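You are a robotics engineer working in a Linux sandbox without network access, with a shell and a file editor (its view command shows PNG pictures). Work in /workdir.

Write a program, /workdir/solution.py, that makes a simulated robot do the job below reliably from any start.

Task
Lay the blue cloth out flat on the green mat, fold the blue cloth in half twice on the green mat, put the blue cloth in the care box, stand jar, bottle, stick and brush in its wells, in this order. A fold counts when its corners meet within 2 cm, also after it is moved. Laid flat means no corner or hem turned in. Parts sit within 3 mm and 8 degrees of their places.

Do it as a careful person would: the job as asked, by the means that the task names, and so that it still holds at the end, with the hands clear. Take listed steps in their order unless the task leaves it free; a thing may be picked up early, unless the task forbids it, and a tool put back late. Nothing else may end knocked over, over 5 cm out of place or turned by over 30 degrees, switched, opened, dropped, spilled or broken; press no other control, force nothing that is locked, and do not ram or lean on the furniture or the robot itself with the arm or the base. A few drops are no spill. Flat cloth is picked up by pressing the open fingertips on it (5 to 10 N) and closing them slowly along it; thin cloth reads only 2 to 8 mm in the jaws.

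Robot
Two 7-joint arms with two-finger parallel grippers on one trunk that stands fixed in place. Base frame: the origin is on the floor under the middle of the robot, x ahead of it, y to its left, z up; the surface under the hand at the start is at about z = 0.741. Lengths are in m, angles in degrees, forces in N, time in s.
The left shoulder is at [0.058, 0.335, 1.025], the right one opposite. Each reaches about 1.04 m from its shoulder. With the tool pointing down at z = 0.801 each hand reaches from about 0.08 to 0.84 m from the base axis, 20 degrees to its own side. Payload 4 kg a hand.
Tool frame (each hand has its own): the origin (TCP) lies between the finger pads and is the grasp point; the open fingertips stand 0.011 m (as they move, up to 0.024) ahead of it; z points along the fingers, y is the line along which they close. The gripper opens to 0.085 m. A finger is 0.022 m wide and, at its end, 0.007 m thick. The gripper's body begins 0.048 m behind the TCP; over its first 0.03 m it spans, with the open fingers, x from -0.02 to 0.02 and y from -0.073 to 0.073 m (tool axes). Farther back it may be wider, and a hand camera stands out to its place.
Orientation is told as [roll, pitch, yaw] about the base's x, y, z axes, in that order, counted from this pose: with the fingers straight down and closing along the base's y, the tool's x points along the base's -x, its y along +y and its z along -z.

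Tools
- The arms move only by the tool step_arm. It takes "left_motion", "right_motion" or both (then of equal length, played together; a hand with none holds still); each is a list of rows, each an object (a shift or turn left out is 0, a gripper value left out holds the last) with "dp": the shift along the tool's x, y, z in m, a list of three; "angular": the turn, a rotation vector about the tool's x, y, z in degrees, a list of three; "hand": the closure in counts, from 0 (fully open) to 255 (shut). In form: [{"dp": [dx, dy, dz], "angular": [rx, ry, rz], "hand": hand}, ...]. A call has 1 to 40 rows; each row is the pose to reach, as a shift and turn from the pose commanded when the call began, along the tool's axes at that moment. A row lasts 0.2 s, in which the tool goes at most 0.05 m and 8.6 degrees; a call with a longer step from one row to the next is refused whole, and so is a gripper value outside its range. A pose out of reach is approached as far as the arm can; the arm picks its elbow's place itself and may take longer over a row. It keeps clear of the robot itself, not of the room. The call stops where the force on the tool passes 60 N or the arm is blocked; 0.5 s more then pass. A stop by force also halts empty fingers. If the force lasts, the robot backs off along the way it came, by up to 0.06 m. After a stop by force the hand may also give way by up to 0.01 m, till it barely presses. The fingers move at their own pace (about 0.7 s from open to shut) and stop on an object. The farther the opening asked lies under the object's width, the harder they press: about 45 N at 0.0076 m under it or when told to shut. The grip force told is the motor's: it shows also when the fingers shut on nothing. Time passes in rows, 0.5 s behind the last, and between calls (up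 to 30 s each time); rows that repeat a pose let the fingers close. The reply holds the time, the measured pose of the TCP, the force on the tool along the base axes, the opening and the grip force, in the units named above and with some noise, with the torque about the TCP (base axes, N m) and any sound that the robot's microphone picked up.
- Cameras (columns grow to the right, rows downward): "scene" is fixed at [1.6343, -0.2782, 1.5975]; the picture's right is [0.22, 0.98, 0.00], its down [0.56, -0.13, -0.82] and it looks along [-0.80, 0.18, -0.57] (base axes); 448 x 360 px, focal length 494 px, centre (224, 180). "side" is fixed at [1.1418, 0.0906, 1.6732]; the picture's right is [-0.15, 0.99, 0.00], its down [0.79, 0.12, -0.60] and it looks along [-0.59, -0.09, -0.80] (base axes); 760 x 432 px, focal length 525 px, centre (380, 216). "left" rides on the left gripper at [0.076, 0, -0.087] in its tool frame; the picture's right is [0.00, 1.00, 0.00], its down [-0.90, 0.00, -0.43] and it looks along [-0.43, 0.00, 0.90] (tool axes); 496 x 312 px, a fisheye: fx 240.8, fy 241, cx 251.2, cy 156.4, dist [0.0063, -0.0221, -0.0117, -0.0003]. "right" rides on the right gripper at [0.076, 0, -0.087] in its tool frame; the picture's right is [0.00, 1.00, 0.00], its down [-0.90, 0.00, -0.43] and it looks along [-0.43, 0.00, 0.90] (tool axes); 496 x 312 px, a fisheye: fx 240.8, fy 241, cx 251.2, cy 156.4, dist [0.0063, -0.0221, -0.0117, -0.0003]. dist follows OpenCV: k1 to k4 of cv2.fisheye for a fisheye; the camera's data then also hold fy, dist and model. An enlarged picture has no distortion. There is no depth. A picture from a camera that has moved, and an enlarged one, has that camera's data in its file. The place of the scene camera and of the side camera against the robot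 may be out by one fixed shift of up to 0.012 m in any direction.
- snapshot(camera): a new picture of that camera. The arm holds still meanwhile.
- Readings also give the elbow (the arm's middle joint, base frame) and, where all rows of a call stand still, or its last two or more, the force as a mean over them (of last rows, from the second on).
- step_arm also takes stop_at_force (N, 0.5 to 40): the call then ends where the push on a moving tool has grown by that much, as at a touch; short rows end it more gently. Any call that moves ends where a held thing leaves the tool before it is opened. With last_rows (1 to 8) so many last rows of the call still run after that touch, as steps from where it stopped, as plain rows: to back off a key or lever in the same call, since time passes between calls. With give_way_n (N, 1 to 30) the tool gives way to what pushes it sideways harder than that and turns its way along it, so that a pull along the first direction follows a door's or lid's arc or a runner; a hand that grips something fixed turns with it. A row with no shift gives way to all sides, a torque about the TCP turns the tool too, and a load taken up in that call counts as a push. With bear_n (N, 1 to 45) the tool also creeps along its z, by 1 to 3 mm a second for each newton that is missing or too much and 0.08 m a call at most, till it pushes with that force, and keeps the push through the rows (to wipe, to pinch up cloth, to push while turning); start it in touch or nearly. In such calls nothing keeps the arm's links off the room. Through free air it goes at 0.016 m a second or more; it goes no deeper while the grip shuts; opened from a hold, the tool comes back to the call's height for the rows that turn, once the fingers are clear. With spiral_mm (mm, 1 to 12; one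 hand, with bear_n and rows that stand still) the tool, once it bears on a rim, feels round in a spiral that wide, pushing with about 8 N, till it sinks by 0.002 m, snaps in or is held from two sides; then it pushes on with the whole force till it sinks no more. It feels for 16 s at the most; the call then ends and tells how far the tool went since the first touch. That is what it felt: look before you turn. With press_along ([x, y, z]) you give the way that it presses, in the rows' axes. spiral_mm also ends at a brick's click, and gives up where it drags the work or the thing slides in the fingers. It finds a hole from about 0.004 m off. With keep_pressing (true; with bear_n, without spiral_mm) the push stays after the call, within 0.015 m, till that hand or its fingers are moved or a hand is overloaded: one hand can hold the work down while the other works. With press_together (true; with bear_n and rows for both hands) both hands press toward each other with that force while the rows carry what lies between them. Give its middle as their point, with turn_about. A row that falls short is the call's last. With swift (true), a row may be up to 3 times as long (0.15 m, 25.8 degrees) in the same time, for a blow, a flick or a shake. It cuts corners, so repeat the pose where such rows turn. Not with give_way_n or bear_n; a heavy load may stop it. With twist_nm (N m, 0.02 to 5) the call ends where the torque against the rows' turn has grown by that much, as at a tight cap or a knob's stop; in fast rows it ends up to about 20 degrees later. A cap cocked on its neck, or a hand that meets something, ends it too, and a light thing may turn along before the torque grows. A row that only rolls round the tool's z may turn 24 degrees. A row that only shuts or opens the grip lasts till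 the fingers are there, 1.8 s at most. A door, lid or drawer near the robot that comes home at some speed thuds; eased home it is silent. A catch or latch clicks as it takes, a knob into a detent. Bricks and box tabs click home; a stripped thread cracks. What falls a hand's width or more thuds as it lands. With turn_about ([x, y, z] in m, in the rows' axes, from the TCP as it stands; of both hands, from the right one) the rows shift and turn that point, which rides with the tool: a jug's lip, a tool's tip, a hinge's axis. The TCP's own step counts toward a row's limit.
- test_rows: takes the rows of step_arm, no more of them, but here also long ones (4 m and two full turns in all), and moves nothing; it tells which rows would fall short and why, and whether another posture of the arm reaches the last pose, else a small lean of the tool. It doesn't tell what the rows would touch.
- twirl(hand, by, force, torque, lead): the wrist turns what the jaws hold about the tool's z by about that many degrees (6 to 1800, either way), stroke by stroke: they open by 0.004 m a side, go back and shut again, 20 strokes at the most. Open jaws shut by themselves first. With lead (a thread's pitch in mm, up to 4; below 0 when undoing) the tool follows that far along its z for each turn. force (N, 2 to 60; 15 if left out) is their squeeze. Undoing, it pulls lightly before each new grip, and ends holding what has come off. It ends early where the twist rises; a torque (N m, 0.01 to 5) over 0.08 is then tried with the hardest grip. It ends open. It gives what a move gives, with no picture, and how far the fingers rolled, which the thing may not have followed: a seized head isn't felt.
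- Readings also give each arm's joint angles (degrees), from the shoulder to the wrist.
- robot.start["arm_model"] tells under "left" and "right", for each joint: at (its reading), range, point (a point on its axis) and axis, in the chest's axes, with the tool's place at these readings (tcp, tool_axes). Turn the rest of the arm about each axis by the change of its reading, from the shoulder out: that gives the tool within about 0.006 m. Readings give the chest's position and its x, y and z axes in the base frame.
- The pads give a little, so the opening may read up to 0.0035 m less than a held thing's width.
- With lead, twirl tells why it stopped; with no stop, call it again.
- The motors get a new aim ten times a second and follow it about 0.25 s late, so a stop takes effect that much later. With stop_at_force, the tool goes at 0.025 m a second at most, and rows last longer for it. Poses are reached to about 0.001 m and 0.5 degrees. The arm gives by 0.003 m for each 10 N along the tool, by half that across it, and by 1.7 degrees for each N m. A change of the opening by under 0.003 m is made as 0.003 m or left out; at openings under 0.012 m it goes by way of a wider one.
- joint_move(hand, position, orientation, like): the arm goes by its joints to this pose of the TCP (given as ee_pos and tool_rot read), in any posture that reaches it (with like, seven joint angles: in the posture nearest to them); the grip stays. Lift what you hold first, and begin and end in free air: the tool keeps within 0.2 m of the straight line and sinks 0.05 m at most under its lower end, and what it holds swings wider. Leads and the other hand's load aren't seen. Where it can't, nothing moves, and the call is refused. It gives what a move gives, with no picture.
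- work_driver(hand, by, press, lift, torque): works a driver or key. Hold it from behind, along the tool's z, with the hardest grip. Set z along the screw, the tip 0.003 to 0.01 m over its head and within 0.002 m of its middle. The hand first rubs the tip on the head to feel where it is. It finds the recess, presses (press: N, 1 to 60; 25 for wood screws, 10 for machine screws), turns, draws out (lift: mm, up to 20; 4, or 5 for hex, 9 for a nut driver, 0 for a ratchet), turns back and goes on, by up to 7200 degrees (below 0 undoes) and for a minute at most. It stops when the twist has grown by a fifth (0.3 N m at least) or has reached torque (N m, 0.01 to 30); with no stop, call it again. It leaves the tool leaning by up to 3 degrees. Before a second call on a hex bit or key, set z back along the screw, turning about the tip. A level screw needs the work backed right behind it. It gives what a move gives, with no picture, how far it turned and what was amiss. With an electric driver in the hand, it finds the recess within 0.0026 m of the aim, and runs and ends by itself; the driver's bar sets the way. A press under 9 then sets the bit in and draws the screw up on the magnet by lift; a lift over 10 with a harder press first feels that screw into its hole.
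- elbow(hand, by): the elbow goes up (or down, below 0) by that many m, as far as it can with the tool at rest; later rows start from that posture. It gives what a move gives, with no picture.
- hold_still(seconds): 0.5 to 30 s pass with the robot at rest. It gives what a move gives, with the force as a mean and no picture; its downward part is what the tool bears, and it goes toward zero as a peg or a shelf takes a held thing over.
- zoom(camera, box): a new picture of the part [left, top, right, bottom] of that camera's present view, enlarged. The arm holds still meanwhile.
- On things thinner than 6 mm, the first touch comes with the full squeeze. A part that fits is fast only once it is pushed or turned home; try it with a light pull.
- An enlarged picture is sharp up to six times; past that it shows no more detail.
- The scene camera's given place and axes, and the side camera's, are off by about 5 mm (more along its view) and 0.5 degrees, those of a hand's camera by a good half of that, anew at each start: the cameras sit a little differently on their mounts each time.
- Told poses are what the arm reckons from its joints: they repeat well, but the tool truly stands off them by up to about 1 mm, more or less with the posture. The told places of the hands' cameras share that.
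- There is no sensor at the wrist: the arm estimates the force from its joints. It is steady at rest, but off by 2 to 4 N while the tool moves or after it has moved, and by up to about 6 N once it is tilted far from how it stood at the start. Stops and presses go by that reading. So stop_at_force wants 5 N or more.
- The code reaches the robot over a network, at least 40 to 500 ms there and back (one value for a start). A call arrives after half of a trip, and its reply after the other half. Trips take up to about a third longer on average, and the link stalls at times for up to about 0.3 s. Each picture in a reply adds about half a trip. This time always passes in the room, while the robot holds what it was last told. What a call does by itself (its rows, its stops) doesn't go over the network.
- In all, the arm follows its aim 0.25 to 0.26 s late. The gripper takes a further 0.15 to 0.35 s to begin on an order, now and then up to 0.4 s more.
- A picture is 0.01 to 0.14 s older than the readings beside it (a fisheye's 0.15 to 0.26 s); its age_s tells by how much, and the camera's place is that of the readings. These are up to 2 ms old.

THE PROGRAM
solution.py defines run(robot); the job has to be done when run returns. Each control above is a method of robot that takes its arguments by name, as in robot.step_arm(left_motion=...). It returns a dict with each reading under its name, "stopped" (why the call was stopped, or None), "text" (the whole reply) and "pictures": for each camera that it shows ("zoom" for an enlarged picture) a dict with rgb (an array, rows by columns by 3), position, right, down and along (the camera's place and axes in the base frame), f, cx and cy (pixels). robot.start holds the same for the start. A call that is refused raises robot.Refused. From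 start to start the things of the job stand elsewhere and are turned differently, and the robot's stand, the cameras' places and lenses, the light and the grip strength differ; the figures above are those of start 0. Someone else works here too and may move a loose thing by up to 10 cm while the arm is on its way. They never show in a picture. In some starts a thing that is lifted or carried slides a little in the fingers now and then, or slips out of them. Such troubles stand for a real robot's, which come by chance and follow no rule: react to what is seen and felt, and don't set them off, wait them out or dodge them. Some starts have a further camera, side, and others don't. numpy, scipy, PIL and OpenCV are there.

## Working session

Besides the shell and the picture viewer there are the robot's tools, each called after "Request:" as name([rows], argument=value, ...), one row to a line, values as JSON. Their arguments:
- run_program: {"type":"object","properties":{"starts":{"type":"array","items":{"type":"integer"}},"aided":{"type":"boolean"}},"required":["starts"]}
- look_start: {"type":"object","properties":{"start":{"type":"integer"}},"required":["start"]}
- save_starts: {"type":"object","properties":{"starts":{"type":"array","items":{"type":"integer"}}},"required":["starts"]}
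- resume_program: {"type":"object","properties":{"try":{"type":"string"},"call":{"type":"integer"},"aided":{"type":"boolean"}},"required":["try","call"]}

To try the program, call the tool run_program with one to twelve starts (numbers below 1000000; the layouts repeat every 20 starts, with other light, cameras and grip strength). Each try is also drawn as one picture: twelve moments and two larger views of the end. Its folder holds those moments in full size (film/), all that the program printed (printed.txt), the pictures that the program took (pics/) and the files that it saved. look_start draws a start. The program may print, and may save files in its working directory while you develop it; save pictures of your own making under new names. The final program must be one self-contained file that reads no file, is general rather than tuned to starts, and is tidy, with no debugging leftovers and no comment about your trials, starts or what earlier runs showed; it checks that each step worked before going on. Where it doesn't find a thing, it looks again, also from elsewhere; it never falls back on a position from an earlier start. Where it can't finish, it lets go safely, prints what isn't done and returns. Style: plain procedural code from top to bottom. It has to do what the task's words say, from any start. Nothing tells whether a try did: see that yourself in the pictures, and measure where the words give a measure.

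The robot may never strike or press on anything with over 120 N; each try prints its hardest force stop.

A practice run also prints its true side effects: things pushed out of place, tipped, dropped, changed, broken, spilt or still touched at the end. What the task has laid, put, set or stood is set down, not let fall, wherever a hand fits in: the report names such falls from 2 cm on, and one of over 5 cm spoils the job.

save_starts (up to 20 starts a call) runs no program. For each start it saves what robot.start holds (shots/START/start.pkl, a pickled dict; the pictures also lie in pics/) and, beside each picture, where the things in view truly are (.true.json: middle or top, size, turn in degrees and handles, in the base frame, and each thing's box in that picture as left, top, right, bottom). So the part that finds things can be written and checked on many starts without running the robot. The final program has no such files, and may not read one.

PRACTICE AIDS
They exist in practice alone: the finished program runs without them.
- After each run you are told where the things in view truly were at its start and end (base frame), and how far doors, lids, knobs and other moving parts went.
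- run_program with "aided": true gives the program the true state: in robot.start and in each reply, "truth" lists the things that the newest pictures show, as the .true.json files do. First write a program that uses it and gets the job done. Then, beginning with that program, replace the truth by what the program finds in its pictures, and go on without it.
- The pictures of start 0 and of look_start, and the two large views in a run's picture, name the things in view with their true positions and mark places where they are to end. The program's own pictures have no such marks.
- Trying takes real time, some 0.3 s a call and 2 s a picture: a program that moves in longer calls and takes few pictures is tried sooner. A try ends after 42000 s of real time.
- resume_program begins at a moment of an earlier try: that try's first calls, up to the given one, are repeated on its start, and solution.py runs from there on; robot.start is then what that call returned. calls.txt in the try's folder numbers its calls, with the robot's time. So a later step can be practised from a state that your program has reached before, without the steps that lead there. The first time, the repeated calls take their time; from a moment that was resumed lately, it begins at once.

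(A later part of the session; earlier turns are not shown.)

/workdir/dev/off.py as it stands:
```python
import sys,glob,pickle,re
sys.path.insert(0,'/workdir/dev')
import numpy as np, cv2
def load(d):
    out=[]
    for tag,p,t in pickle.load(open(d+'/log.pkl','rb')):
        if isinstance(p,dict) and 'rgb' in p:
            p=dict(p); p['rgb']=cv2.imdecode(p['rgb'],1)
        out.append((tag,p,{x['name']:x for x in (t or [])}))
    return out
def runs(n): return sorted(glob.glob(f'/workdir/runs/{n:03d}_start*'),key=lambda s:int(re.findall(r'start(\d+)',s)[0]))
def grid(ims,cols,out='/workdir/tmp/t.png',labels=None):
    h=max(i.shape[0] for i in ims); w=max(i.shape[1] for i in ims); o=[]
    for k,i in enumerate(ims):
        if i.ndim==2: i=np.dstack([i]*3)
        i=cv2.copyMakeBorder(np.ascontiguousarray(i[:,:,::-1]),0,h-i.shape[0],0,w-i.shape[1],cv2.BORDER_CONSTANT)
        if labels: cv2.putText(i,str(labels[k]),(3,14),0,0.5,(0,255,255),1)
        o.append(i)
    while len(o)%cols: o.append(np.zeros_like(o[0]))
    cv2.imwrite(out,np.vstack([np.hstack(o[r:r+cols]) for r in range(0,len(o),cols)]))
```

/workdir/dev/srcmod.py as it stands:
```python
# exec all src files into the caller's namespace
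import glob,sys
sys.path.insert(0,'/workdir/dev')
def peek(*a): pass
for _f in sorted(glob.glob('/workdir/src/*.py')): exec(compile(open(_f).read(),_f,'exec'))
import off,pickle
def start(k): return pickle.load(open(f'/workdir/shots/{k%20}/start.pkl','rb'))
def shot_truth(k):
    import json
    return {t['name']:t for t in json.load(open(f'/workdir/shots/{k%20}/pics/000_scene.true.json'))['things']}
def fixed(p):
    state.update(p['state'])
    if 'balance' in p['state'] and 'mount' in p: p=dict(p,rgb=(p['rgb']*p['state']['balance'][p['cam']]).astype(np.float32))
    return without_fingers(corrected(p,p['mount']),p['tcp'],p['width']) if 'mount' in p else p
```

```bash
cd /workdir; cat src/d_handle.py src/e_spread.py
```

```text
# ---------------------------------------------------------------- handling the cloth

PAD = 0.011             # half the width of a finger
PINCH = 0.04            # opening from which flat cloth is gathered


def touch_pose(hand, place, heading, width=PINCH, lean=0):
    """Pose with both open fingertips on the table round the place; None where no lean along the heading reaches it.

    A lean that is asked for points the fingers away from the shoulder.
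    """
    outward = 1 if abs(wrap(heading - bearing(hand, place))) < 90 else -1
    for extra in sorted(range(-25, 46), key=abs):
        slope = outward * (lean + extra)
        q = make_pose(hand, above(place, PAD * abs(np.sin(np.radians(slope)))), heading, slope * unit(heading))
        q = backed(q, tips_ahead(width) - TIP)
        if within_reach(hand, q):
            return q
    return None


def corner_pose(hand, cloth, corner, heading=None):
    """Pose nearest to a corner in which both fingertips come down on the cloth."""
    heading = bearing(hand, corner) if heading is None else heading
    rough = touch_pose(hand, corner, heading)
    heel = 0 if rough is None else np.clip(rough[4:] @ unit(heading) / 8, -1, 1) * 0.004
    pads = [(s * 0.007 - heel) * unit(heading) + t * (PINCH / 2 + 0.012) * unit(heading + 90)
            for s in (-1, 1) for t in (-1, 1)]
    places = grid(corner, 0.09, 0.002).reshape(-1, 2)
    shortfall = np.maximum(0.006 - inside(cloth, places[:, None] + pads).min(1), 0)
    return touch_pose(hand, places[np.argmin(norm(places - corner) + 30 * shortfall)], heading)


def well_inside(cloth, place, depth):
    """The nearest place that lies so far inside the cloth's outline."""
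    places = grid(place, 0.06, 0.002).reshape(-1, 2)
    return places[np.argmin(norm(places - place) + 30 * np.maximum(depth - inside(cloth, places), 0))]


def bear(paths, widths, force, **options):
    """Follow the paths while pressing on the table."""
    if len(paths) == 1:
        options['press_along'] = (-tool(next(iter(paths)))[1][2]).tolist()
    reply = step(paths, widths, bear_n=force, **options)
    peek(reply)


def press(hands, force=8, **options):
    bear({hand: [pose(hand)] * 3 for hand in hands}, None, force, **options)


def slide(hand, goal, force):
    """Slide the pressing fingertips over the table to the goal."""
    start = pose(hand)
    count = int(max(norm(goal[:2] - start[:2]) / 0.018, norm(goal[3:] - start[3:]) / 6)) + 2
    bear({hand: np.linspace(start, np.r_[goal[:2], start[2], goal[3:]], count)[-40:]}, None, force)


def land(poses, width):
    """Bring the fingertips down at this opening and press them on the cloth; tells whether they got there."""
    if any(q is None for q in poses.values()):
        return False
    grip, hovers = {hand: width for hand in poses}, {hand: raised(hand, q, 0.045) for hand, q in poses.items()}
    nearer = min(poses, key=lambda hand: poses[hand][0])
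    if np.ptp([q[0] for q in poses.values()]) > max(0.1, 1.5 * np.ptp([q[1] for q in poses.values()])):
        other = LEFT if nearer == RIGHT else RIGHT
        aside = reaching(other, above(poses[other][:2] + [0, 0.25 * SIGN[other]], 0.2), poses[other][3])
        travel({nearer: hovers[nearer], other: aside}, grip=grip)
    if not travel(hovers, grip=grip):
        return False
    raise_elbows(poses)
    close = {hand: [backed(q, 0.006) if len(poses) > 1 else shifted(q, 0, 0, 0.006)] for hand, q in poses.items()}
    if not move(close, speed=0.1, grip=grip):
        return False
    press(poses)
    return True


def knead(widths, shifts, force=8):
    """Work the pressing fingers through these openings while each hand slides through its list of shifts."""
    jog = 0.0008 * (np.arange(len(widths)) % 2)         # rows that only work the grip would be slow
    paths = {hand: [shifted(shifted(pose(hand), *shift), tiny) for shift, tiny in zip(way, jog)]
             for hand, way in shifts.items()}
    bear(paths, {hand: widths for hand in shifts}, force)


def gather(hands, width=PINCH, sweep=(0, 0)):
    """Close the pressing fingers slowly, so that the cloth rises between them."""
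    widths = np.r_[np.linspace(width, 0.013, int(width / 0.0075))[1:], 0, 0, 0, 0, 0]
    way = np.outer(1 - np.r_[width, widths[:-1]] / width, sweep)
    knead(widths, {hand: way for hand in hands})


def held(hands):
    return all(holding(hand) for hand in hands)


def pinch(poses):
    """Pinch up the uppermost layer at these poses; tells whether every hand has it."""
    if not land(poses, PINCH):
        return False
    gather(poses)
    lift(poses, 0.02)
    peek('say', 'pinch', *[(hand[0], reading(hand, 'grip_width'), reading(hand, 'grip_force')) for hand in poses])
    return held(poses)


def nip(hand, edge, inward, depth, heading):
    """Pin the cloth so far inside its edge with one finger and sweep all layers up against it with the other."""
    width = depth + 0.01
    if not land({hand: touch_pose(hand, edge + (depth - width / 2) * inward, heading, width)}, width):
        return False
    gather([hand], width, (width / 2 - 0.003) * inward)
    return True


def let_go():
    """Set down whatever a hand holds of the cloth, and lift both hands clear."""
    full = [hand for hand in HANDS if 0.0002 < reading(hand, 'grip_width') < 0.015]
    low = [hand for hand in HANDS if hand in full or pose(hand)[2] < state['table'] + 0.06]
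    if len(full) == 1 and pose(full[0])[2] > state['table'] + 0.1:
        hand, other = full[0], LEFT if full[0] == RIGHT else RIGHT
        travel({other: rest_pose(other)})
        go(hand, *[reaching(hand, above(state['mat'] + [0, SIGN[hand] * aside], height), pose(hand)[3])
                   for aside, height in ((-0.1, 0.3), (0.12, 0.05))], speed=0.15)
        low = full
    if full:
        move({hand: [reaching(hand, above(pose(hand), 0.012), pose(hand)[3], pose(hand)[4:])] for hand in full},
             speed=0.12)
        set_grip(full, 0.03)
    if low:
        lift(low, 0.07)


def grasp(keep_lean=False):
    """How the hands stand on the line from the right to the left one: middle, direction and each hand's seat."""
    tips = np.array([pose(hand)[:2] for hand in HANDS])
    line = 90 + wrap(angle(tips[0] - tips[1]) - 90)
    seats = {hand: [(tip - tips.mean(0)) @ unit(line), pose(hand)[3] - line, keep_lean * pose(hand)[4:] @ unit(line)]
             for hand, tip in zip(HANDS, tips)}
    return {'middle': tips.mean(0), 'line': line, 'seats': seats}


def carry(hold, *stations, speed=0.13, settle=0):
    """Move the holding hands as one through stations of middle, height and lean; tells whether they still hold."""
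    ways = {hand: [reaching(hand, above(middle + offset * unit(hold['line']), height), hold['line'] + heading,
                            own * unit(hold['line']) + lean) for middle, height, lean in stations]
            for hand, (offset, heading, own) in hold['seats'].items()}
    hold['middle'] = stations[-1][0]
    move(ways, speed=speed, spin=30, settle=settle)
    return held(ways)


def swing(hold, middle, height, line):
    """Carry the hanging cloth to a place, turning it on the way; tells whether the hands still hold."""
    count = int(abs(line - hold['line']) / 12) + 1
    rise = pose(next(iter(hold['seats'])))[2] - state['table']
    course = np.linspace([*hold['middle'], rise, hold['line']], [*middle, height, line], count + 1)[1:]
    ways = {hand: [reaching(hand, above(at[:2] + offset * unit(at[3]), at[2]), at[3] + heading, own * unit(at[3]))
                   for at in course] for hand, (offset, heading, own) in hold['seats'].items()}
    hold.update(middle=np.array(middle), line=line)
    move(ways, speed=0.14, spin=30, settle=2)
    return held(ways)


def tauten(hold, span):
    """Draw the hands apart till the cloth between them is just taut, to this span at the most."""
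    line = unit(hold['line'])
    slack = span - (pose(LEFT) - pose(RIGHT))[:2] @ line
    if slack > 0.003:
        taut = not go(LEFT, shifted(pose(LEFT), *(slack * line)), speed=0.05, stop_at_force=5)
        half = (pose(LEFT) - pose(RIGHT))[:2] @ line / 2 - 0.004 * taut
        hold['middle'] = (pose(LEFT) + pose(RIGHT))[:2] / 2
        for hand in HANDS:
            hold['seats'][hand][0] = SIGN[hand] * half
    peek('say', 'taut', slack, 2 * hold['seats'][LEFT][0], reading(LEFT, 'contact_force'), reading(LEFT, 'grip_width'), reading(RIGHT, 'grip_width'))
    return held(HANDS)


def lay(hold, foot, way, length, end, lean=0, drag=0.008):
    """Let the hanging cloth's lower edge touch at the foot, lay the rest down along the way and drag it on a little."""
    profile = [(0.1 * length + 0.6 * drag, length - 0.018, 0), (0.6 * length + 0.7 * drag, 0.55 * length, 0.5),
               (length + 0.7 * drag - 0.025, max(end, 0.035), 1), (length + drag, end, 1)]
    return carry(hold, *[(foot + way * s, z, -way * lean * share) for s, z, share in profile], speed=0.11)

# ---------------------------------------------------------------- laying the cloth flat

def on_mat(wish, room):
    """The place nearest to the wished one that lies within so much of the mat's middle."""
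    return np.clip(wish, state['mat'] - room, state['mat'] + room)


def hem_grip(cloth, hem):
    """Poses that pinch both ends of a hem, the way it faces once it runs from right to left, and whether the
    pinches raise ridges along it; None where the hands cannot take it."""
    near = hem[0, 1] > hem[-1, 1]
    ends = dict(zip(HANDS, hem[[0, -1] if near else [-1, 0]]))
    line = angle(ends[LEFT] - ends[RIGHT])
    if abs(line - 90) > 72:
        return None
    poses = {hand: corner_pose(hand, cloth, end, line - 90 + 90 * SIGN[hand]) for hand, end in ends.items()}
    neat = apart(poses) and norm(hem[0] - hem[-1]) > HEM - 0.06 and all(norm(q[4:]) < 8 for q in poses.values())
    if not neat:
        poses = {hand: corner_pose(hand, cloth, end) for hand, end in ends.items()}
    return (poses, unit(180 * near), neat) if apart(poses) else None


def haul(cloth, corner):
    """Press a fingertip on a corner and drag the cloth by it across the middle of the mat."""
    spot = on_mat([0.5, 0], 0.02)
    start = well_inside(cloth, corner, 0.016)
    goal = spot + 0.18 * along(spot - start)
    hand, other = min((HANDS, HANDS[::-1]), key=lambda pair: norm([start, goal] - shoulder(pair[0])[:2]).max())
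    travel({other: rest_pose(other)})
    if not land({hand: touch_pose(hand, start, bearing(hand, start), 0)}, 0):
        return False
    slide(hand, reaching(hand, above(goal), bearing(hand, goal)), 6)
    state['cloth'] = spot
    return True


def stroke_out(hold):
    """Free the held hem: tip the hands so that only their near fingers bear on it, open them and draw it out."""
    middle, tip, inward = hold['middle'] + [0.028, 0], 14, 0.008
    for hand in HANDS:
        hold['seats'][hand][0] -= SIGN[hand] * inward
    carry(hold, (middle, 0.005, (-12, 0)), (middle, 0.004, (tip, 0)), speed=0.05)
    press(HANDS, 5)
    widths = np.r_[np.linspace(0.013, 0.05, 6), [0.05] * 9]
    rise = np.r_[0, widths[:-1]] / 2 * np.sin(np.radians(tip))
    drawn = np.interp(range(len(widths)), [5, 13], [0, 1])
    knead(widths, {hand: np.c_[-0.07 * drawn, (inward + 0.003) * SIGN[hand] * drawn, rise] for hand in HANDS}, 5)


def shake_out(poses, faces, neat, turn_over):
    """Hang the cloth from both ends of a hem and lay it down on the mat, with that hem last."""
    if not pinch(poses):
        return False
    hold, spot, way = grasp(), on_mat([0.58, 0], 0.02), -faces if turn_over else faces
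    length, foot = HEM - 0.045, spot - way * (HEM / 2 + 0.015)
    state['cloth'] = spot
    if not (swing(hold, [np.clip(hold['middle'][0], spot[0] - 0.05, spot[0] + 0.1), spot[1]], 0.22, 90)
            and tauten(hold, HEM - (0.028 if neat else 0.04))
            and carry(hold, (spot - 0.08 * way, length + 0.045, 0), (foot - 0.06 * way, length + 0.025, 0), settle=3)
            and lay(hold, foot, way, length, 0.025 if turn_over else 0.045, lean=-12, drag=0.025 * turn_over)):
        return False
    peek('laid', above(hold['middle']), 0.2, 'side')
    if neat and way[0] < 0 and not turn_over:
        stroke_out(hold)
    elif not turn_over:
        carry(hold, (hold['middle'] - 0.02 * way, 0.014, 12 * way), speed=0.06)
    return True


def stretch_out(cloth, ends, short):
    """Stroke the cloth outward over each of two points of its outline in turn, while the other hand pins it."""
    way = along(ends[LEFT] - ends[RIGHT])
    starts, goals = {}, {}
    for hand, end in ends.items():
        out = SIGN[hand] * way
        start = well_inside(cloth, end - 0.065 * out, 0.018)
        starts[hand], goals[hand] = (reaching(hand, above(place, 0.003), angle(way) - 90, -10 * out)
                                     for place in (start, start + (0.08 + short) * out))
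    if not (apart(starts) and land(starts, 0)):
        return False
    for pin, hand in (HANDS, HANDS[::-1]):
        press([pin], 14, keep_pressing=True)
        slide(hand, goals[hand], 5)
        if hand == RIGHT:
            go(hand, raised(hand, pose(hand), 0.035), raised(hand, starts[hand], 0.03), raised(hand, starts[hand], 0.002))
    lift(HANDS, 0.05)
    return True


def smooth(cloth, tolerance):
    """Stretch the cloth along its slackest line, again and again while that helps."""
    tried, least, idle = np.zeros((24, 24)), np.inf, 0
    while idle < 3 and cloth['area'] > 0.65 * HEM ** 2:
        points, short = slack(cloth)
        if short.max() < tolerance:
            break
        least, idle = (short.max(), 0) if short.max() < least - 0.003 else (least, idle + 1)
        tips = np.arange(24) % 6 == 0
        lines = points[:, None] - points
        merit = (short + 0.003 * tips + 0.003 * tips[:, None]) * (lines[..., 1] > 0.3 * norm(lines)) * 0.6 ** tried
        left, right = np.unravel_index(np.argmax(merit), merit.shape)
        tried[np.ix_(np.arange(left - 2, left + 3) % 24, np.arange(right - 2, right + 3) % 24)] += 1
        peek('say', 'stretch', left, right, points[left], points[right], short[left, right])
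        if stretch_out(cloth, {LEFT: points[left], RIGHT: points[right]}, short[left, right]):
            cloth = look_at_cloth()
            peek('cloth', cloth)
    return cloth


def spread_cloth():
    """Hang the cloth from its best hem, lay it down and smooth it, till it lies flat on the mat."""
    misses, stale, best, turned = 0, 0, 0, False
    for attempt in range(DEV['passes']):
        cloth = look_at_cloth()
        peek('cloth', cloth)
        tolerance = 0.012 + 0.0006 * attempt
        opened = cloth['area'] > 0.7 * HEM ** 2 if turned else (
            cloth['area'] > 0.86 * HEM ** 2 and missing(cloth).max() < DEV['gap'])
        if opened:
            cloth = smooth(cloth, tolerance)
            if slack(cloth)[1].max() < tolerance and np.abs(cloth['outline'] - state['mat']).max() < state['mat size']:
                return cloth
        turned = opened and 0.009 < missing(cloth).max() < 0.03
        stale, best = (0, cloth['area']) if cloth['area'] > 1.02 * best else (stale + 1, best)
        ranked = sorted(hems(cloth)[:6], key=lambda hem: 8 * damage(cloth, hem[1]) - hem[0])
        grips = [grip for grip in (hem_grip(cloth, hem) for _, hem in ranked) if grip]
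        if grips and misses % 3 < 2 and norm(cloth['middle'] - state['mat']) < 0.18:
            grip = grips[(misses % 3 + (stale % 3 == 2) * (stale // 3)) % len(grips)]
            peek('say', 'hem', grip[0][LEFT][:2], grip[0][RIGHT][:2], grip[1][0], 'neat', grip[2], 'turn', turned, misses)
            misses = 0 if shake_out(*grip, turned) else misses + 1
        else:
            ends = ranked[misses // 3 % len(ranked)][1][[0, -1]] if ranked else cloth['outline']
            peek('say', 'haul')
            misses += not haul(cloth, ends[np.argmin(norm(ends - state['mat']))]) or misses % 3 == 2
            turned = False
        let_go()
    raise Trouble('the cloth could not be laid flat')
```

```bash
cd /workdir; cat src/f_fold.py dev/u8.py dev/wrap.py
```

```text
# ---------------------------------------------------------------- folding

def facing(cloth, way=0):
    """The cloth's corners as seen along this way: near right, far right, far left, near left."""
    corners = quadrangle(cloth)
    return np.roll(corners, -np.argmin(corners @ unit(way + 45)), 0)


def slip_off(way):
    """Open the leaning fingers a little and draw them off the crease."""
    set_grip(HANDS, 0.022)
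    move({hand: [reaching(hand, pose(hand)[:3] + [*back * way, rise], pose(hand)[3], pose(hand)[4:] * share)
                 for back, rise, share in ((0.035, 0.02, 1), (0.04, 0.08, 0.5))] for hand in HANDS}, speed=0.1)


def fold_once(cloth):
    """Lift the flat cloth by its middle line and lay it down double, with the lower hem just showing."""
    corners = facing(cloth)
    ends = {LEFT: corners[2:].mean(0), RIGHT: corners[:2].mean(0)}
    line = angle(ends[LEFT] - ends[RIGHT])
    if not pinch({hand: touch_pose(hand, ends[hand] + DEV['ledge'] / 2 * unit(line - 90) - SIGN[hand] * 0.017 * unit(line),
                                   line - 90 + 90 * SIGN[hand]) for hand in HANDS}):
        return False
    hold = grasp()
    half = np.mean([norm(corners[1] - corners[0]), norm(corners[2] - corners[3])]) / 2
    spot = on_mat([0.52, -0.1], [0.105, 0.035])
    foot, length = spot + [half / 2, 0], half - PINCH / 2
    state['cloth'] = spot
    if not (carry(hold, (hold['middle'], length + 0.03, 0)) and swing(hold, foot + [0.03, 0], length + 0.025, 90)
            and lay(hold, foot, unit(180), length, 0.015, lean=32)):
        return False
    slip_off(unit(180))
    return True


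def ledge_pose(hem, line, overlap):
    """Pose of the right hand whose pads bear on no more than this strip along the edge of the hem."""
    q = touch_pose(RIGHT, hem - (PAD + overlap) * unit(line), line, lean=-DEV['lean'])
    if q is not None and q[4:] @ unit(line) < -7:
        return q
    return touch_pose(RIGHT, hem + (PAD - overlap - 0.002) * unit(line), line)


def lift_double(cloth, line):
    """Pinch the doubled cloth at the middle of its crease and of its lower hem; gives the hold if both layers rise."""
    corners, out = facing(cloth), unit(line)
    crease, hem = corners[[0, 3]].mean(0), corners[1:3].mean(0)
    for attempt in range(4):
        outline = cloth['outline']
        hem = hem + out * ((outline[np.argsort(norm(outline - hem))[:10]] - hem) @ out).mean()
        poses = {LEFT: touch_pose(LEFT, crease + 0.018 * out, line, lean=22),
                 RIGHT: ledge_pose(hem, line, DEV['overlap'] + 0.002 * attempt)}
        peek('say', 'ledge', hem, poses[RIGHT])
        if pinch(poses):
            hold = grasp(keep_lean=True)
            carry(hold, (hold['middle'], 0.045, 0), speed=0.1, settle=1)
            DEV['tag'] = 'under'
            below = plan(close_up(RIGHT, above(hem), 0.06), grid(hem - 0.01 * out, 0.007, 0.001))
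            peek('say', 'under', blue(below).mean())
            if blue(below).mean() < 0.3:
                return hold
            hold['seats'][RIGHT][0] += 0.012
            carry(hold, (hold['middle'], 0.012, 0), speed=0.06)
        let_go()
        cloth = look_at_cloth(None, 0.21)
        peek('cloth', cloth)
    return None


def fold_twice(cloth):
    """Lift the doubled cloth by both ends of its short middle line and lay it down in four layers."""
    corners = facing(cloth)
    hold = lift_double(cloth, angle(corners[2] - corners[1] + corners[3] - corners[0]) - 90)
    if hold is None:
        return False
    half = np.mean([norm(corners[2] - corners[1]), norm(corners[3] - corners[0])]) / 2
    spot, way, drag = on_mat([0.6, 0], [0.045, 0.04]), unit(225), 0.045
    foot, length = spot - (half / 2 + drag) * way, half - PINCH / 2
    state['cloth'] = spot
    if not (carry(hold, (hold['middle'], length + 0.035, 0), speed=0.1)
            and swing(hold, foot - 0.02 * way, length + 0.02, 135)):
        return False
    peek('hang', above(foot, 0.08), 0.13)
    if not lay(hold, foot, way, length, 0.018, lean=32, drag=drag):
        return False
    slip_off(way)
    return True


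def tow(start, heading, goal, way, trail):
    """Places and headings of a hand that tows a thing, trailing by so much, round a smooth bend to the goal."""
    first, last = start - trail * heading, goal - trail * way
    pull = 0.4 * norm(last - first)
    t = np.linspace(0, 1, 12)[:, None]
    a, b = first + pull * heading, last - pull * way
    track = (1 - t) ** 3 * first + 3 * t * (1 - t) * ((1 - t) * a + t * b) + t ** 3 * last
    tangents = (1 - t) ** 2 * (a - first) + 2 * t * (1 - t) * (b - a) + t ** 2 * (last - b)
    return track + trail * tangents / norm(tangents)[:, None], angle(tangents.T)


def stow_cloth(cloth):
    """Take the folded cloth by the middle of its last crease and draw it over the box's side into its compartment."""
    corners = facing(cloth, 45)
    crease = corners[[0, 3]].mean(0)
    inward = along(corners[1:3].mean(0) - crease)
    if not nip(RIGHT, crease, inward, DEV['nip'], angle(inward) - 90):
        return False
    middle, out = compartment()
    way = -square_to(out)
    places, headings = tow(pose(RIGHT)[:2], -inward, middle - 0.135 * way, way, 0.09)
    heights = np.interp(np.linspace(0, 1, len(places)), [0, 0.2, 0.6, 1], [0.008, 0.04, 0.045, DEV['high']])
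    go(RIGHT, *[reaching(RIGHT, above(place, height), heading + 90)
                for place, height, heading in zip(places, heights, headings)], speed=0.07, spin=25)
    peek('tow', above(pose(RIGHT)), 0.18)
    if not holding(RIGHT):
        return False
    raise_elbows([RIGHT])
    peek('say', 'stow', reading(RIGHT, 'grip_width'), note_wells(snapshot(RIGHT), middle - 0.14 * out, 0.2))
    middle, out = compartment()
    way = -square_to(out)
    profile = ((-0.11, DEV['high']), (-0.04, DEV['high']), (0.02, 0.05), (0.046, 0.02), (0.053, BOX_FLOOR + 0.005))
    go(RIGHT, *[reaching(RIGHT, above(middle + ahead * way, height), angle(out)) for ahead, height in profile], speed=0.06)
    peek('towed', above(middle), 0.15)
    widths = np.r_[np.linspace(0.013, 0.024, 3), 0.024, 0.024]
    step({RIGHT: [shifted(pose(RIGHT), *(0.4 * w * way)) for w in np.r_[0, widths[:-1]]]}, {RIGHT: widths})
    lift([RIGHT], 0.08)
    state['cloth'] = middle
    return True
def guarded(f,*a):
    try: return f(*a)
    except Exception as e:
        import traceback; print(f.__name__,state['now']['time'],traceback.format_exc()[-250:] if not isinstance(e,Trouble) else e); return None
def cloth_part(out):
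    state['cloth']=cloth_in(state['robot'].start['pictures']['scene'],state['mat'],0.6)['middle']
    c=spread_cloth(); out.append((state['now']['time'],cloth_truth()))
    ok=fold_once(c); let_go(); c=look_at_cloth(None,0.21); peek('cloth',c); out.append((ok,cloth_truth()[1]))
    if not ok: return
    ok=fold_twice(c); let_go(); c=look_at_cloth(None,0.15); peek('cloth',c); out.append((ok,cloth_truth()[1])); peek('quarter',above(state['cloth']),0.13)
    if not ok: return
    survey_box()
    ok=stow_cloth(c); let_go(); c=look_at_cloth(None,0.16); peek('cloth',c); out.append((ok,cloth_truth()[1]))
    return ok
class Timed(Logged):
    def __getattr__(s,name):
        if state['now']['time']>DEV['limit'] and DEV.get('who','').count('spread'): raise Trouble('time')
        return Logged.__getattr__(s,name)
def run(robot):
    begin(Timed(robot)); k=which(); DEV.update(limit=300,passes=6,gap=(0.022,0.06)[k%2],ledge=(0.008,0.011)[k//2%2],overlap=0.004,lean=14,nip=0.03,high=0.08); out=[]
    survey_mat()
    ok=guarded(cloth_part,out); print(out, DEV['wall'])

# ---- practice only
import pickle, sys
LOG=[]; DEV={}
def peek(what,*a):
    if isinstance(what,dict):
        extra={k:v for k,v in what.items() if 'reach' in k or 'sound' in k}
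        if (what['stopped'] or extra) and 'as much as was asked' not in str(what['stopped']): print('  !',what['time'],DEV['who'],str(what['stopped'])[:70],str(list(extra.values()))[:130] if extra else '')
    elif what=='say': open('notes.txt','a').write(' '.join(str(np.round(x,4).tolist() if isinstance(x,(np.ndarray,float)) else x) for x in (state['now']['time'],*a))+'\n')
    elif what=='cloth':
        C=quadrangle(a[0]); mm=lambda v:np.round(v*1000).astype(int).tolist(); peek('say','cloth',cloth_truth(),'sides',mm(norm(np.roll(C,-1,0)-C)),'gaps',mm(missing(a[0])),'slack',mm(slack(a[0])[1].max()))
    elif what=='score': pass
    elif what=='data': LOG.append((a[0],a[1],DEV.get('truth'))); pickle.dump(LOG,open('log.pkl','wb'))
    else:
        P=np.array(a[0],float); rad=a[1] if len(a)>1 else 0.2; cam=a[2] if len(a)>2 else 'scene'
        pic=DEV['pics'].get(cam)
        if pic is None: return
        DEV['tag']=what
        if cam in HANDS: call('zoom',camera=cam,box=[170,120,330,280]); return
        uv=project(pic,P); r=pic['f']*rad/np.linalg.norm(P-pic['position']); H,Wd=pic['rgb'].shape[:2]
        try: call('zoom',camera=cam,box=[int(max(0,uv[0]-r)),int(max(0,uv[1]-r)),int(min(Wd,uv[0]+r)),int(min(H,uv[1]+r))])
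        except Exception as e: print('peek',e)
def truth(name): return next((t for t in DEV.get('truth') or [] if t['name']==name),None)
def cloth_truth():
    c=truth('blue cloth')
    if c is None: return None
    C=np.array(c['own_corners']); return (c['lies_open'],np.round(np.linalg.norm(C[:,None]-C[None],axis=2)[np.triu_indices(4,1)]*1000).astype(int).tolist())
class Logged:
    def __init__(s,r):
        s.r=r; s.start=r.start; s.Refused=r.Refused; DEV['truth']=r.start.get('truth'); DEV['pics']=dict(r.start.get('pictures',{})); DEV['n']=0
    def __getattr__(s,name):
        def f(**kw):
            fr=sys._getframe(1); names=[]
            while fr and len(names)<8: names.append(fr.f_code.co_name); fr=fr.f_back
            names=[n for n in names if not n.startswith('<') and n not in('call','step','move','go','travel','snapshot','close_up','peek')]
            DEV['who']='/'.join(names[:2][::-1]); r=getattr(s.r,name)(**kw); DEV['n']+=1
            if 'truth' in r: DEV['truth']=r['truth']
            if 'right_elbow' in r:
                open('steps.txt','a').write(f"{DEV['n']} {r['time']} {name} {DEV['who']} L{r['left_ee_pos']} {r['left_grip_width']} R{r['right_ee_pos']} {r['right_grip_width']} e{r['right_elbow'][1]} {str(r['stopped'])[:50]} {(truth('blue cloth') or {}).get('own_corners')}\n")
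                if state['mat'].any(): DEV['wall']=min(DEV.get('wall',(9,)),(round(float(r['right_elbow'][1]-state['mat'][1]+0.56),3),r['time']))
            if name in('zoom','snapshot'):
                cam=kw['camera']; p=dict(r['pictures']['zoom' if name=='zoom' else cam]); p['rgb']=cv2.imencode('.png',p['rgb'])[1]; p['cam']=cam; p['n']=DEV['n']; p['time']=state['now']['time']
                if cam in HANDS: p['tcp'],p['axes']=tool(cam); p['mount']=state['mount'][cam]; p['width']=reading(cam,'grip_width')
                p['state']=pickle.loads(pickle.dumps({k:v for k,v in state.items() if k not in('robot','now','lens')}))
                LOG.append((DEV.pop('tag',DEV['who']),p,DEV['truth'])); pickle.dump(LOG,open('log.pkl','wb'))
            return r
        return f
KEYS=[[0.467, 0.278, 1.041], [0.477, 0.406, 1.067], [0.489, 0.237, 0.984], [0.462, 0.286, 1.09], [0.493, 0.228, 1.039], [0.547, 0.306, 0.994], [0.501, 0.209, 1.016], [0.52, 0.35, 1.004], [0.512, 0.181, 1.014], [0.507, 0.195, 1.042], [0.529, 0.225, 0.989], [0.485, 0.245, 1.075], [0.51, 0.323, 1.014], [0.515, 0.334, 1.037], [0.503, 0.205, 1.018], [0.516, 0.357, 1.005], [0.508, 0.367, 1.079], [0.535, 0.528, 0.997], [0.49, 0.235, 1.067], [0.436, 0.324, 1.084]]
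def which(): return int(np.argmin(np.linalg.norm(np.array(KEYS)-state['robot'].start['left_ee_pos'],axis=1)))
NAMES={'jar':'polish jar','bottle':'dip bottle','stick':'rouge stick','brush':'dusting brush'}
def off_truth(name,q):
    t=truth(NAMES[name]); return None if t is None else (np.round((np.array(t['centre'][:2])-q[:2])*1000).astype(int).tolist(),t['foot_top_z'][0],t['tilt'])
def well_error(name):
    t=truth('care box')
    return None if t is None else np.round((state['wells'][name]-t['top'][:2]-[-0.14,dict(jar=.07,bottle=.0116,stick=-.0382,brush=-.0828)[name]])*1000,1).tolist()
```

```bash
cd /workdir; ls runs | tail -14; for s in 3 5 6 17; do echo == $s; cat runs/028_*_$s/notes.txt 2>/dev/null || cat runs/028*$s/notes.txt; done | cut -c1-220; cat dev/plans.py; cat dev/show.py
```

```text
027_start6
027_start8
028_start0
028_start1
028_start10
028_start11
028_start12
028_start14
028_start17
028_start2
028_start3
028_start5
028_start6
028_start8
== 3
22.4 cloth (0.28, [109, 248, 160, 143, 107, 198]) sides [336, 375, 4, 155] gaps [10, 79, 37, 34] slack 311
22.4 haul
39.7 cloth (0.78, [141, 333, 294, 310, 391, 297]) sides [312, 220, 314, 277] gaps [5, 7, 1, 2] slack 93
39.7 hem [0.5907, 0.139] [0.6712, -0.1284] 1.0 neat True turn False 0
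51.8 pinch ('l', 0.0021, 36.3) ('r', 0.0015, 37.6)
54.8 taut 0.0026 0.28 [-0.9, 0.7, -0.3] 0.0021 0.0015
74.3 cloth (0.82, [269, 405, 309, 278, 385, 261]) sides [247, 312, 275, 314] gaps [7, 2, 5, 12] slack 69
74.3 hem [0.4631, 0.1211] [0.452, -0.1583] -1.0 neat True turn False 0
91.6 pinch ('l', 0.0021, 37.3) ('r', 0.0021, 36.9)
95.8 taut 0.0038 0.2823 [-0.5, -0.5, -0.4] 0.0021 0.0021
119.7 cloth (0.93, [276, 420, 317, 303, 432, 309]) sides [307, 277, 323, 320] gaps [6, 2, 3, 7] slack 42
119.7 stretch 12 0 [0.4234, 0.1303] [0.7342, -0.1481] 0.0284
139.9 cloth (0.82, [279, 444, 275, 305, 379, 309]) sides [312, 273, 255, 309] gaps [11, 5, 13, 2] slack 62
139.9 stretch 6 18 [0.6791, 0.1423] [0.4491, -0.1553] 0.0623
164.0 cloth (0.2, [157, 140, 84, 70, 146, 166]) sides [131, 164, 110, 212] gaps [21, 13, 20, 3] slack 274
164.0 haul
182.8 cloth (0.3, [240, 335, 152, 110, 132, 197]) sides [126, 376, 120, 244] gaps [13, 26, 28, 35] slack 251
182.8 hem [0.5597, 0.159] [0.5911, -0.0496] 1.0 neat False turn False 0
194.6 pinch ('l', 0.0015, 36.6) ('r', 0.0021, 36.7)
199.6 taut 0.0588 0.2115 [-1.2, -1.9, 0.8] 0.0015 0.0021
219.3 cloth (0.66, [266, 347, 267, 117, 300, 282]) sides [293, 269, 311, 212] gaps [18, 27, 12, 28] slack 142
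219.3 hem [0.4746, 0.0581] [0.5517, -0.1953] -1.0 neat True turn False 0
235.4 pinch ('l', 0.0024, 4.9) ('r', 0.0024, 4.0)
239.9 taut 0.0168 0.2826 [0.2, -1.0, 1.1] 0.0024 0.0024
== 5
24.0 cloth (0.28, [96, 246, 143, 151, 95, 186]) sides [312, 457, 121, 165] gaps [2, 46, 141, 35] slack 323
24.0 haul
41.8 cloth (0.81, [179, 361, 284, 311, 389, 296]) sides [314, 239, 309, 271] gaps [5, 5, 5, 2] slack 77
41.8 hem [0.5913, 0.0602] [0.6129, -0.2221] 1.0 neat True turn False 0
55.0 pinch ('l', 0.0019, 22.2) ('r', 0.0015, 21.5)
58.0 taut 0.0002 0.2809 [0.4, 0.5, 0.0] 0.0019 0.0015
77.2 cloth (0.8, [252, 407, 310, 304, 391, 258]) sides [248, 314, 264, 314] gaps [5, 2, 6, 6] slack 62
77.2 hem [0.4118, 0.0722] [0.4046, -0.2135] -1.0 neat True turn False 0
94.1 pinch ('l', 0.0019, 21.7) ('r', 0.0019, 21.6)
97.1 taut -0.0017 0.285 [-0.1, -0.5, -0.3] 0.0019 0.0019
121.7 cloth (1.0, [313, 448, 316, 313, 441, 315]) sides [314, 320, 318, 311] gaps [5, 1, 4, 3] slack 11
141.1 pinch ('l', 0.0019, 22.2) ('r', 0.0019, 21.5)
156.8 cloth (0.53, [8, 320, 317, 313, 310, 4]) sides [320, 157, 317, 160] gaps [5, 2, 2, 1] slack 159
156.8 ledge [0.595, -0.1011] [0.5796, -0.1011, 0.7396, 0.0778, -14.0, -0.019]
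171.8 pinch ('l', 0.0022, 21.9) ('r', 0.0019, 22.0)
173.3 under 0.0
189.8 cloth (0.28, [75, 91, 27, 18, 64, 77]) sides [190, 183, 155, 158] gaps [6, 21, 3, 2] slack 227
204.7 refined 12 [0.0002, 0.0002, -0.0008, 0.0023, 0.0013, -0.0002, -0.0005, -0.0001] 0.1175 [-0.1329, -0.2734, -0.1329, -0.3319, -0.1329, -0.3816, -0.1329, -0.4262]
218.7 stow 0.0019 False
230.7 cloth (0.31, [98, 102, 34, 8, 92, 97]) sides [207, 196, 149, 222] gaps [62, 25, 2, 5] slack 230
== 6
26.2 cloth (0.27, [101, 282, 106, 184, 59, 221]) sides [150, 327, 266, 70] gaps [35, 8, 53, 4] slack 276
26.2 haul
45.7 cloth (0.75, [133, 324, 299, 302, 394, 306]) sides [316, 191, 310, 283] gaps [5, 8, 6, 6] slack 115
45.7 hem [0.5953, 0.0775] [0.6905, -0.1816] 1.0 neat True turn False 0
64.5 pinch ('l', 0.0024, 6.8) ('r', 0.002, 22.8)
69.0 taut 0.0059 0.2811 [0.3, -2.7, 0.0] 0.0024 0.002
89.8 cloth (0.81, [252, 406, 314, 304, 393, 255]) sides [247, 313, 264, 314] gaps [7, 2, 2, 6] slack 67
89.8 hem [0.4641, 0.0741] [0.4571, -0.2149] -1.0 neat True turn False 0
113.1 pinch ('l', 0.002, 23.0) ('r', 0.0024, 2.3)
116.3 taut -0.0085 0.2901 [1.0, -1.7, -0.1] 0.002 0.0024
140.9 cloth (0.98, [311, 443, 318, 309, 439, 310]) sides [310, 318, 318, 313] gaps [6, 1, 3, 6] slack 12
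160.8 pinch ('l', 0.0024, 2.8) ('r', 0.0024, 4.5)
177.1 cloth (0.5, [10, 317, 319, 308, 310, 7]) sides [320, 157, 317, 160] gaps [4, 1, 2, 1] slack 160
177.1 ledge [0.5965, -0.1007] [0.581, -0.1008, 0.741, 0.2366, -13.9999, -0.0578]
202.0 pinch ('l', 0.0032, 2.7) ('r', 0.002, 23.2)
203.7 under 0.4222
214.5 cloth (0.44, [13, 276, 279, 265, 268, 7]) sides [281, 154, 276, 157] gaps [2, 3, 2, 1] slack 160
214.5 ledge [0.5923, -0.1007] [0.5748, -0.1008, 0.741, 0.2366, -13.9999, -0.0578]
234.4 pinch ('l', 0.0036, 4.0) ('r', 0.0032, 4.4)
236.2 under 0.0
255.0 cloth (0.27, [20, 26, 4, 7, 18, 23]) sides [161, 162, 158, 179] gaps [3, 2, 3, 10] slack 214
272.1 refined 12 [-0.0007, 0.0001, 0.0, 0.0049, 0.0017, 0.0005, -0.0006, -0.0] 0.1776 [-0.1334, -0.274, -0.1331, -0.3327, -0.1329, -0.3825, -0.1327, -0.4272]
287.1 stow 0.002 False
301.0 cloth (0.27, [20, 24, 4, 6, 18, 22]) sides [179, 162, 166, 159] gaps [11, 3, 5, 3] slack 214
== 17
14.3 cloth (0.25, [102, 264, 117, 163, 58, 182]) sides [325, 214, 99, 137] gaps [10, 55, 12, 23] slack 253
14.3 haul
30.8 cloth (0.76, [157, 335, 306, 310, 417, 311]) sides [315, 164, 334, 311] gaps [2, 7, 4, 17] slack 153
30.8 hem [0.5386, 0.1608] [0.6588, -0.0937] 1.0 neat True turn False 0
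51.9 pinch ('l', 0.0016, 36.5) ('r', 0.0019, 13.1)
54.7 taut 0.0006 0.2814 [0.4, -1.4, 0.1] 0.0016 0.0019
72.6 cloth (0.8, [267, 404, 310, 302, 399, 252]) sides [259, 309, 250, 312] gaps [2, 1, 4, 4] slack 59
72.6 hem [0.4018, 0.1455] [0.4024, -0.1392] -1.0 neat True turn False 0
89.4 pinch ('l', 0.0019, 14.3) ('r', 0.0016, 36.7)
92.2 taut -0.0028 0.284 [0.7, -0.5, 0.3] 0.0019 0.0016
114.9 cloth (0.99, [302, 442, 314, 316, 440, 314]) sides [308, 316, 315, 319] gaps [6, 3, 3, 3] slack 14
130.6 pinch ('l', 0.0016, 36.9) ('r', 0.0019, 4.4)
145.5 cloth (0.49, [6, 318, 309, 312, 303, 12]) sides [316, 143, 320, 161] gaps [8, 3, 1, 7] slack 170
145.5 ledge [0.5965, -0.036] [0.5811, -0.0357, 0.7411, -1.3001, -13.9964, 0.3177]
162.8 pinch ('l', 0.0019, 7.4) ('r', 0.0024, 3.5)
164.2 under 0.0
180.4 cloth (0.33, [101, 108, 73, 8, 170, 177]) sides [247, 218, 150, 169] gaps [9, 44, 2, 5] slack 226
193.5 refined 12 [0.0005, 0.0003, -0.0006, 0.0031, -0.0006, 0.0004, -0.0007, -0.0] 0.118 [-0.1344, -0.275, -0.1342, -0.3336, -0.134, -0.3833, -0.1338, -0.4279]
205.9 stow 0.0016 False
219.0 cloth (0.34, [99, 105, 76, 12, 168, 172]) sides [252, 232, 150, 175] gaps [15, 53, 1, 9] slack 239
# python3 dev/plans.py RUN [starts] [regex] [half] [cols]: plan views of logged looks with true corners
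import sys,re; sys.path.insert(0,'/workdir/dev')
from srcmod import *
n=int(sys.argv[1]); st=sys.argv[2].split(',') if len(sys.argv)>2 and sys.argv[2]!='all' else None; pat=sys.argv[3] if len(sys.argv)>3 else 'look_at_cloth'
half=float(sys.argv[4]) if len(sys.argv)>4 else 0.25; cols=int(sys.argv[5]) if len(sys.argv)>5 else 8; W=min(1900//cols,400); ims=[]; lab=[]
for d in off.runs(n):
    s=d.split('start')[-1]
    if st and s not in st: continue
    for i,(tag,p,T) in enumerate(off.load(d)):
        if not(re.search(pat,tag) and isinstance(p,dict) and 'rgb' in p) or 'model' in p and p['model']=='fisheye' or p['cam'] not in HANDS: continue
        state['table']=p['state']['table']; p=corrected(p,p['mount']); c=np.array(T['blue cloth']['centre'][:2]) if 'blue cloth' in T else p['state']['cloth']
        im=plan(p,grid(c,half,2*half/W)).astype(np.uint8).copy()
        for k,P in enumerate(T.get('blue cloth',{}).get('own_corners',[])):
            u=(int((P[1]-c[1]+half)/(2*half/W)),int((P[0]-c[0]+half)/(2*half/W))); cv2.circle(im,u,2,(255,0,0) if P[2]<0.7455 else (255,255,0),-1)
        ims.append(im); lab.append(f"{s} #{i} t{p['time']:.0f}")
off.grid(ims,cols,labels=lab)
import sys; sys.path.insert(0,'/workdir/dev')
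from off import *
n=int(sys.argv[1]); w=int(sys.argv[2]); cols=int(sys.argv[3]); pat=sys.argv[4] if len(sys.argv)>4 else '.'; st=sys.argv[5].split(',') if len(sys.argv)>5 else None
ims=[];lab=[]
for d in runs(n):
    s=d.split('start')[-1]
    if st and s not in st: continue
    for i,(tag,p,t) in enumerate(load(d)):
        if re.search(pat,tag) and isinstance(p,dict) and 'rgb' in p:
            k=w/max(p['rgb'].shape[:2]); ims.append(cv2.resize(p['rgb'],None,fx=k,fy=k,interpolation=cv2.INTER_AREA)); lab.append(f'{s} {i} {tag}')
grid(ims,cols,labels=lab)
```

```bash
cd /workdir; python3 dev/plans.py 28 3,5,6,17,0,8 look_at_cloth 0.22 8; cp tmp/t.png tmp/a.png; python3 dev/show.py 28 380 5 'hang|under|tow|quarter' 5,6,17; cp tmp/t.png tmp/b.png; awk '$2>119 && $2<166' runs/028_start3/steps.txt | cut -c1-330
```

```text
52 119.7 step_arm spread_cloth/look_at_cloth L[0.4362, 0.4202, 1.0632] 0.0852 R[0.5346, -0.0572, 1.1137] 0.0852 e-0.2739 None [[0.422, 0.131, 0.742], [0.697, 0.149, 0.75], [0.732, -0.152, 0.748], [0.425, -0.186, 0.743]]
54 123.1 step_arm stretch_out/land L[0.4686, 0.0893, 0.8119] 0.0 R[0.6893, -0.1068, 0.8117] 0.0 e-0.2559 None [[0.422, 0.131, 0.742], [0.697, 0.149, 0.75], [0.732, -0.152, 0.748], [0.425, -0.186, 0.743]]
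55 124.5 step_arm stretch_out/land L[0.468, 0.0911, 0.7735] 0.0 R[0.6899, -0.109, 0.7735] 0.0 e-0.2571 None [[0.422, 0.131, 0.742], [0.697, 0.149, 0.75], [0.732, -0.152, 0.748], [0.425, -0.186, 0.743]]
56 125.8 step_arm press/bear L[0.4682, 0.0905, 0.7682] 0.0 R[0.6895, -0.1079, 0.7665] 0.0 e-0.257 None [[0.423, 0.125, 0.763], [0.697, 0.149, 0.75], [0.732, -0.153, 0.748], [0.425, -0.186, 0.743]]
57 127.2 step_arm press/bear L[0.4687, 0.0903, 0.7666] 0.0 R[0.6895, -0.1079, 0.7665] 0.0 e-0.2569 None [[0.425, 0.123, 0.765], [0.697, 0.149, 0.75], [0.732, -0.153, 0.748], [0.425, -0.186, 0.743]]
58 129.4 step_arm slide/bear L[0.4687, 0.0902, 0.7666] 0.0 R[0.7638, -0.1795, 0.7667] 0.0 e-0.3011 None [[0.423, 0.125, 0.758], [0.698, 0.122, 0.75], [0.748, -0.149, 0.742], [0.462, -0.183, 0.742]]
59 131.5 step_arm smooth/stretch_out L[0.4687, 0.0902, 0.7666] 0.0 R[0.689, -0.1083, 0.7677] 0.0 e-0.2548 None [[0.423, 0.125, 0.759], [0.698, 0.122, 0.75], [0.748, -0.15, 0.742], [0.462, -0.183, 0.742]]
60 132.9 step_arm press/bear L[0.4687, 0.0902, 0.7666] 0.0 R[0.6895, -0.1082, 0.7669] 0.0 e-0.2563 None [[0.423, 0.125, 0.759], [0.698, 0.122, 0.75], [0.748, -0.15, 0.742], [0.462, -0.183, 0.742]]
61 135.3 step_arm slide/bear L[0.3882, 0.1614, 0.7658] 0.0 R[0.6896, -0.1082, 0.7669] 0.0 e-0.2563 None [[0.401, 0.119, 0.744], [0.679, 0.141, 0.75], [0.746, -0.152, 0.748], [0.44, -0.153, 0.742]]
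62 136.9 step_arm stretch_out/lift L[0.3865, 0.1622, 0.8147] 0.0 R[0.689, -0.1081, 0.8057] 0.0 e-0.2561 None [[0.401, 0.119, 0.744], [0.679, 0.141, 0.75], [0.749, -0.156, 0.742], [0.44, -0.153, 0.742]]
63 139.9 step_arm smooth/look_at_cloth L[0.4358, 0.4195, 1.0642] 0.0849 R[0.524, -0.0473, 1.113] 0.0849 e-0.2709 None [[0.401, 0.119, 0.744], [0.679, 0.141, 0.75], [0.749, -0.156, 0.742], [0.44, -0.153, 0.742]]
65 143.1 step_arm stretch_out/land L[0.6423, 0.0932, 0.8122] 0.0 R[0.4859, -0.1073, 0.8124] 0.0 e-0.2361 None [[0.401, 0.119, 0.744], [0.679, 0.141, 0.75], [0.749, -0.156, 0.742], [0.44, -0.153, 0.742]]
66 144.5 step_arm stretch_out/land L[0.6422, 0.0967, 0.7729] 0.0 R[0.4858, -0.1075, 0.773] 0.0 e-0.2249 None [[0.401, 0.119, 0.744], [0.679, 0.141, 0.75], [0.749, -0.156, 0.742], [0.44, -0.153, 0.742]]
67 146.0 step_arm press/bear L[0.6418, 0.0951, 0.767] 0.0 R[0.4863, -0.1071, 0.7687] 0.0 e-0.2239 None [[0.401, 0.119, 0.744], [0.679, 0.141, 0.75], [0.749, -0.156, 0.742], [0.44, -0.153, 0.742]]
68 147.3 step_arm press/bear L[0.6419, 0.0951, 0.7669] 0.0 R[0.4862, -0.1072, 0.7689] 0.0 e-0.2239 None [[0.401, 0.119, 0.744], [0.679, 0.141, 0.75], [0.749, -0.156, 0.742], [0.44, -0.153, 0.742]]
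69 149.9 step_arm slide/bear L[0.6418, 0.0933, 0.7668] 0.0 R[0.4043, -0.2161, 0.7666] 0.0 e-0.3169 None [[0.387, 0.062, 0.742], [0.681, 0.126, 0.748], [0.676, -0.172, 0.742], [0.38, -0.246, 0.742]]
70 152.0 step_arm smooth/stretch_out L[0.6419, 0.0927, 0.7666] 0.0 R[0.4828, -0.1109, 0.7669] 0.0 e-0.2278 None [[0.385, 0.058, 0.742], [0.683, 0.131, 0.748], [0.674, -0.175, 0.742], [0.395, -0.183, 0.742]]
71 153.4 step_arm press/bear L[0.6419, 0.0927, 0.7666] 0.0 R[0.4827, -0.1109, 0.7668] 0.0 e-0.2278 None [[0.385, 0.058, 0.742], [0.683, 0.131, 0.748], [0.674, -0.175, 0.742], [0.395, -0.183, 0.742]]
72 156.1 step_arm slide/bear L[0.7198, 0.1915, 0.7655] 0.0 R[0.4901, -0.1016, 0.7666] 0.0 e-0.229 None [[0.467, 0.15, 0.742], [0.754, 0.202, 0.747], [0.713, -0.08, 0.742], [0.428, -0.141, 0.742]]
73 157.8 step_arm stretch_out/lift L[0.7195, 0.1927, 0.8115] 0.0 R[0.4896, -0.1, 0.8089] 0.0 e-0.2371 None [[0.483, 0.151, 0.742], [0.741, 0.212, 0.758], [0.695, -0.065, 0.742], [0.432, -0.131, 0.743]]
74 160.9 step_arm smooth/look_at_cloth L[0.4352, 0.4262, 1.0674] 0.0852 R[0.5327, -0.0503, 1.1074] 0.0852 e-0.2631 None [[0.505, -0.214, 0.762], [0.414, -0.342, 0.771], [0.483, -0.352, 0.768], [0.425, -0.199, 0.742]]
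77 164.0 step_arm smooth/look_at_cloth L[0.4365, 0.42, 1.0645] 0.0852 R[0.3951, -0.2447, 1.1432] 0.0852 e-0.342 None [[0.505, -0.214, 0.762], [0.414, -0.342, 0.771], [0.483, -0.352, 0.768], [0.425, -0.199, 0.742]]
```

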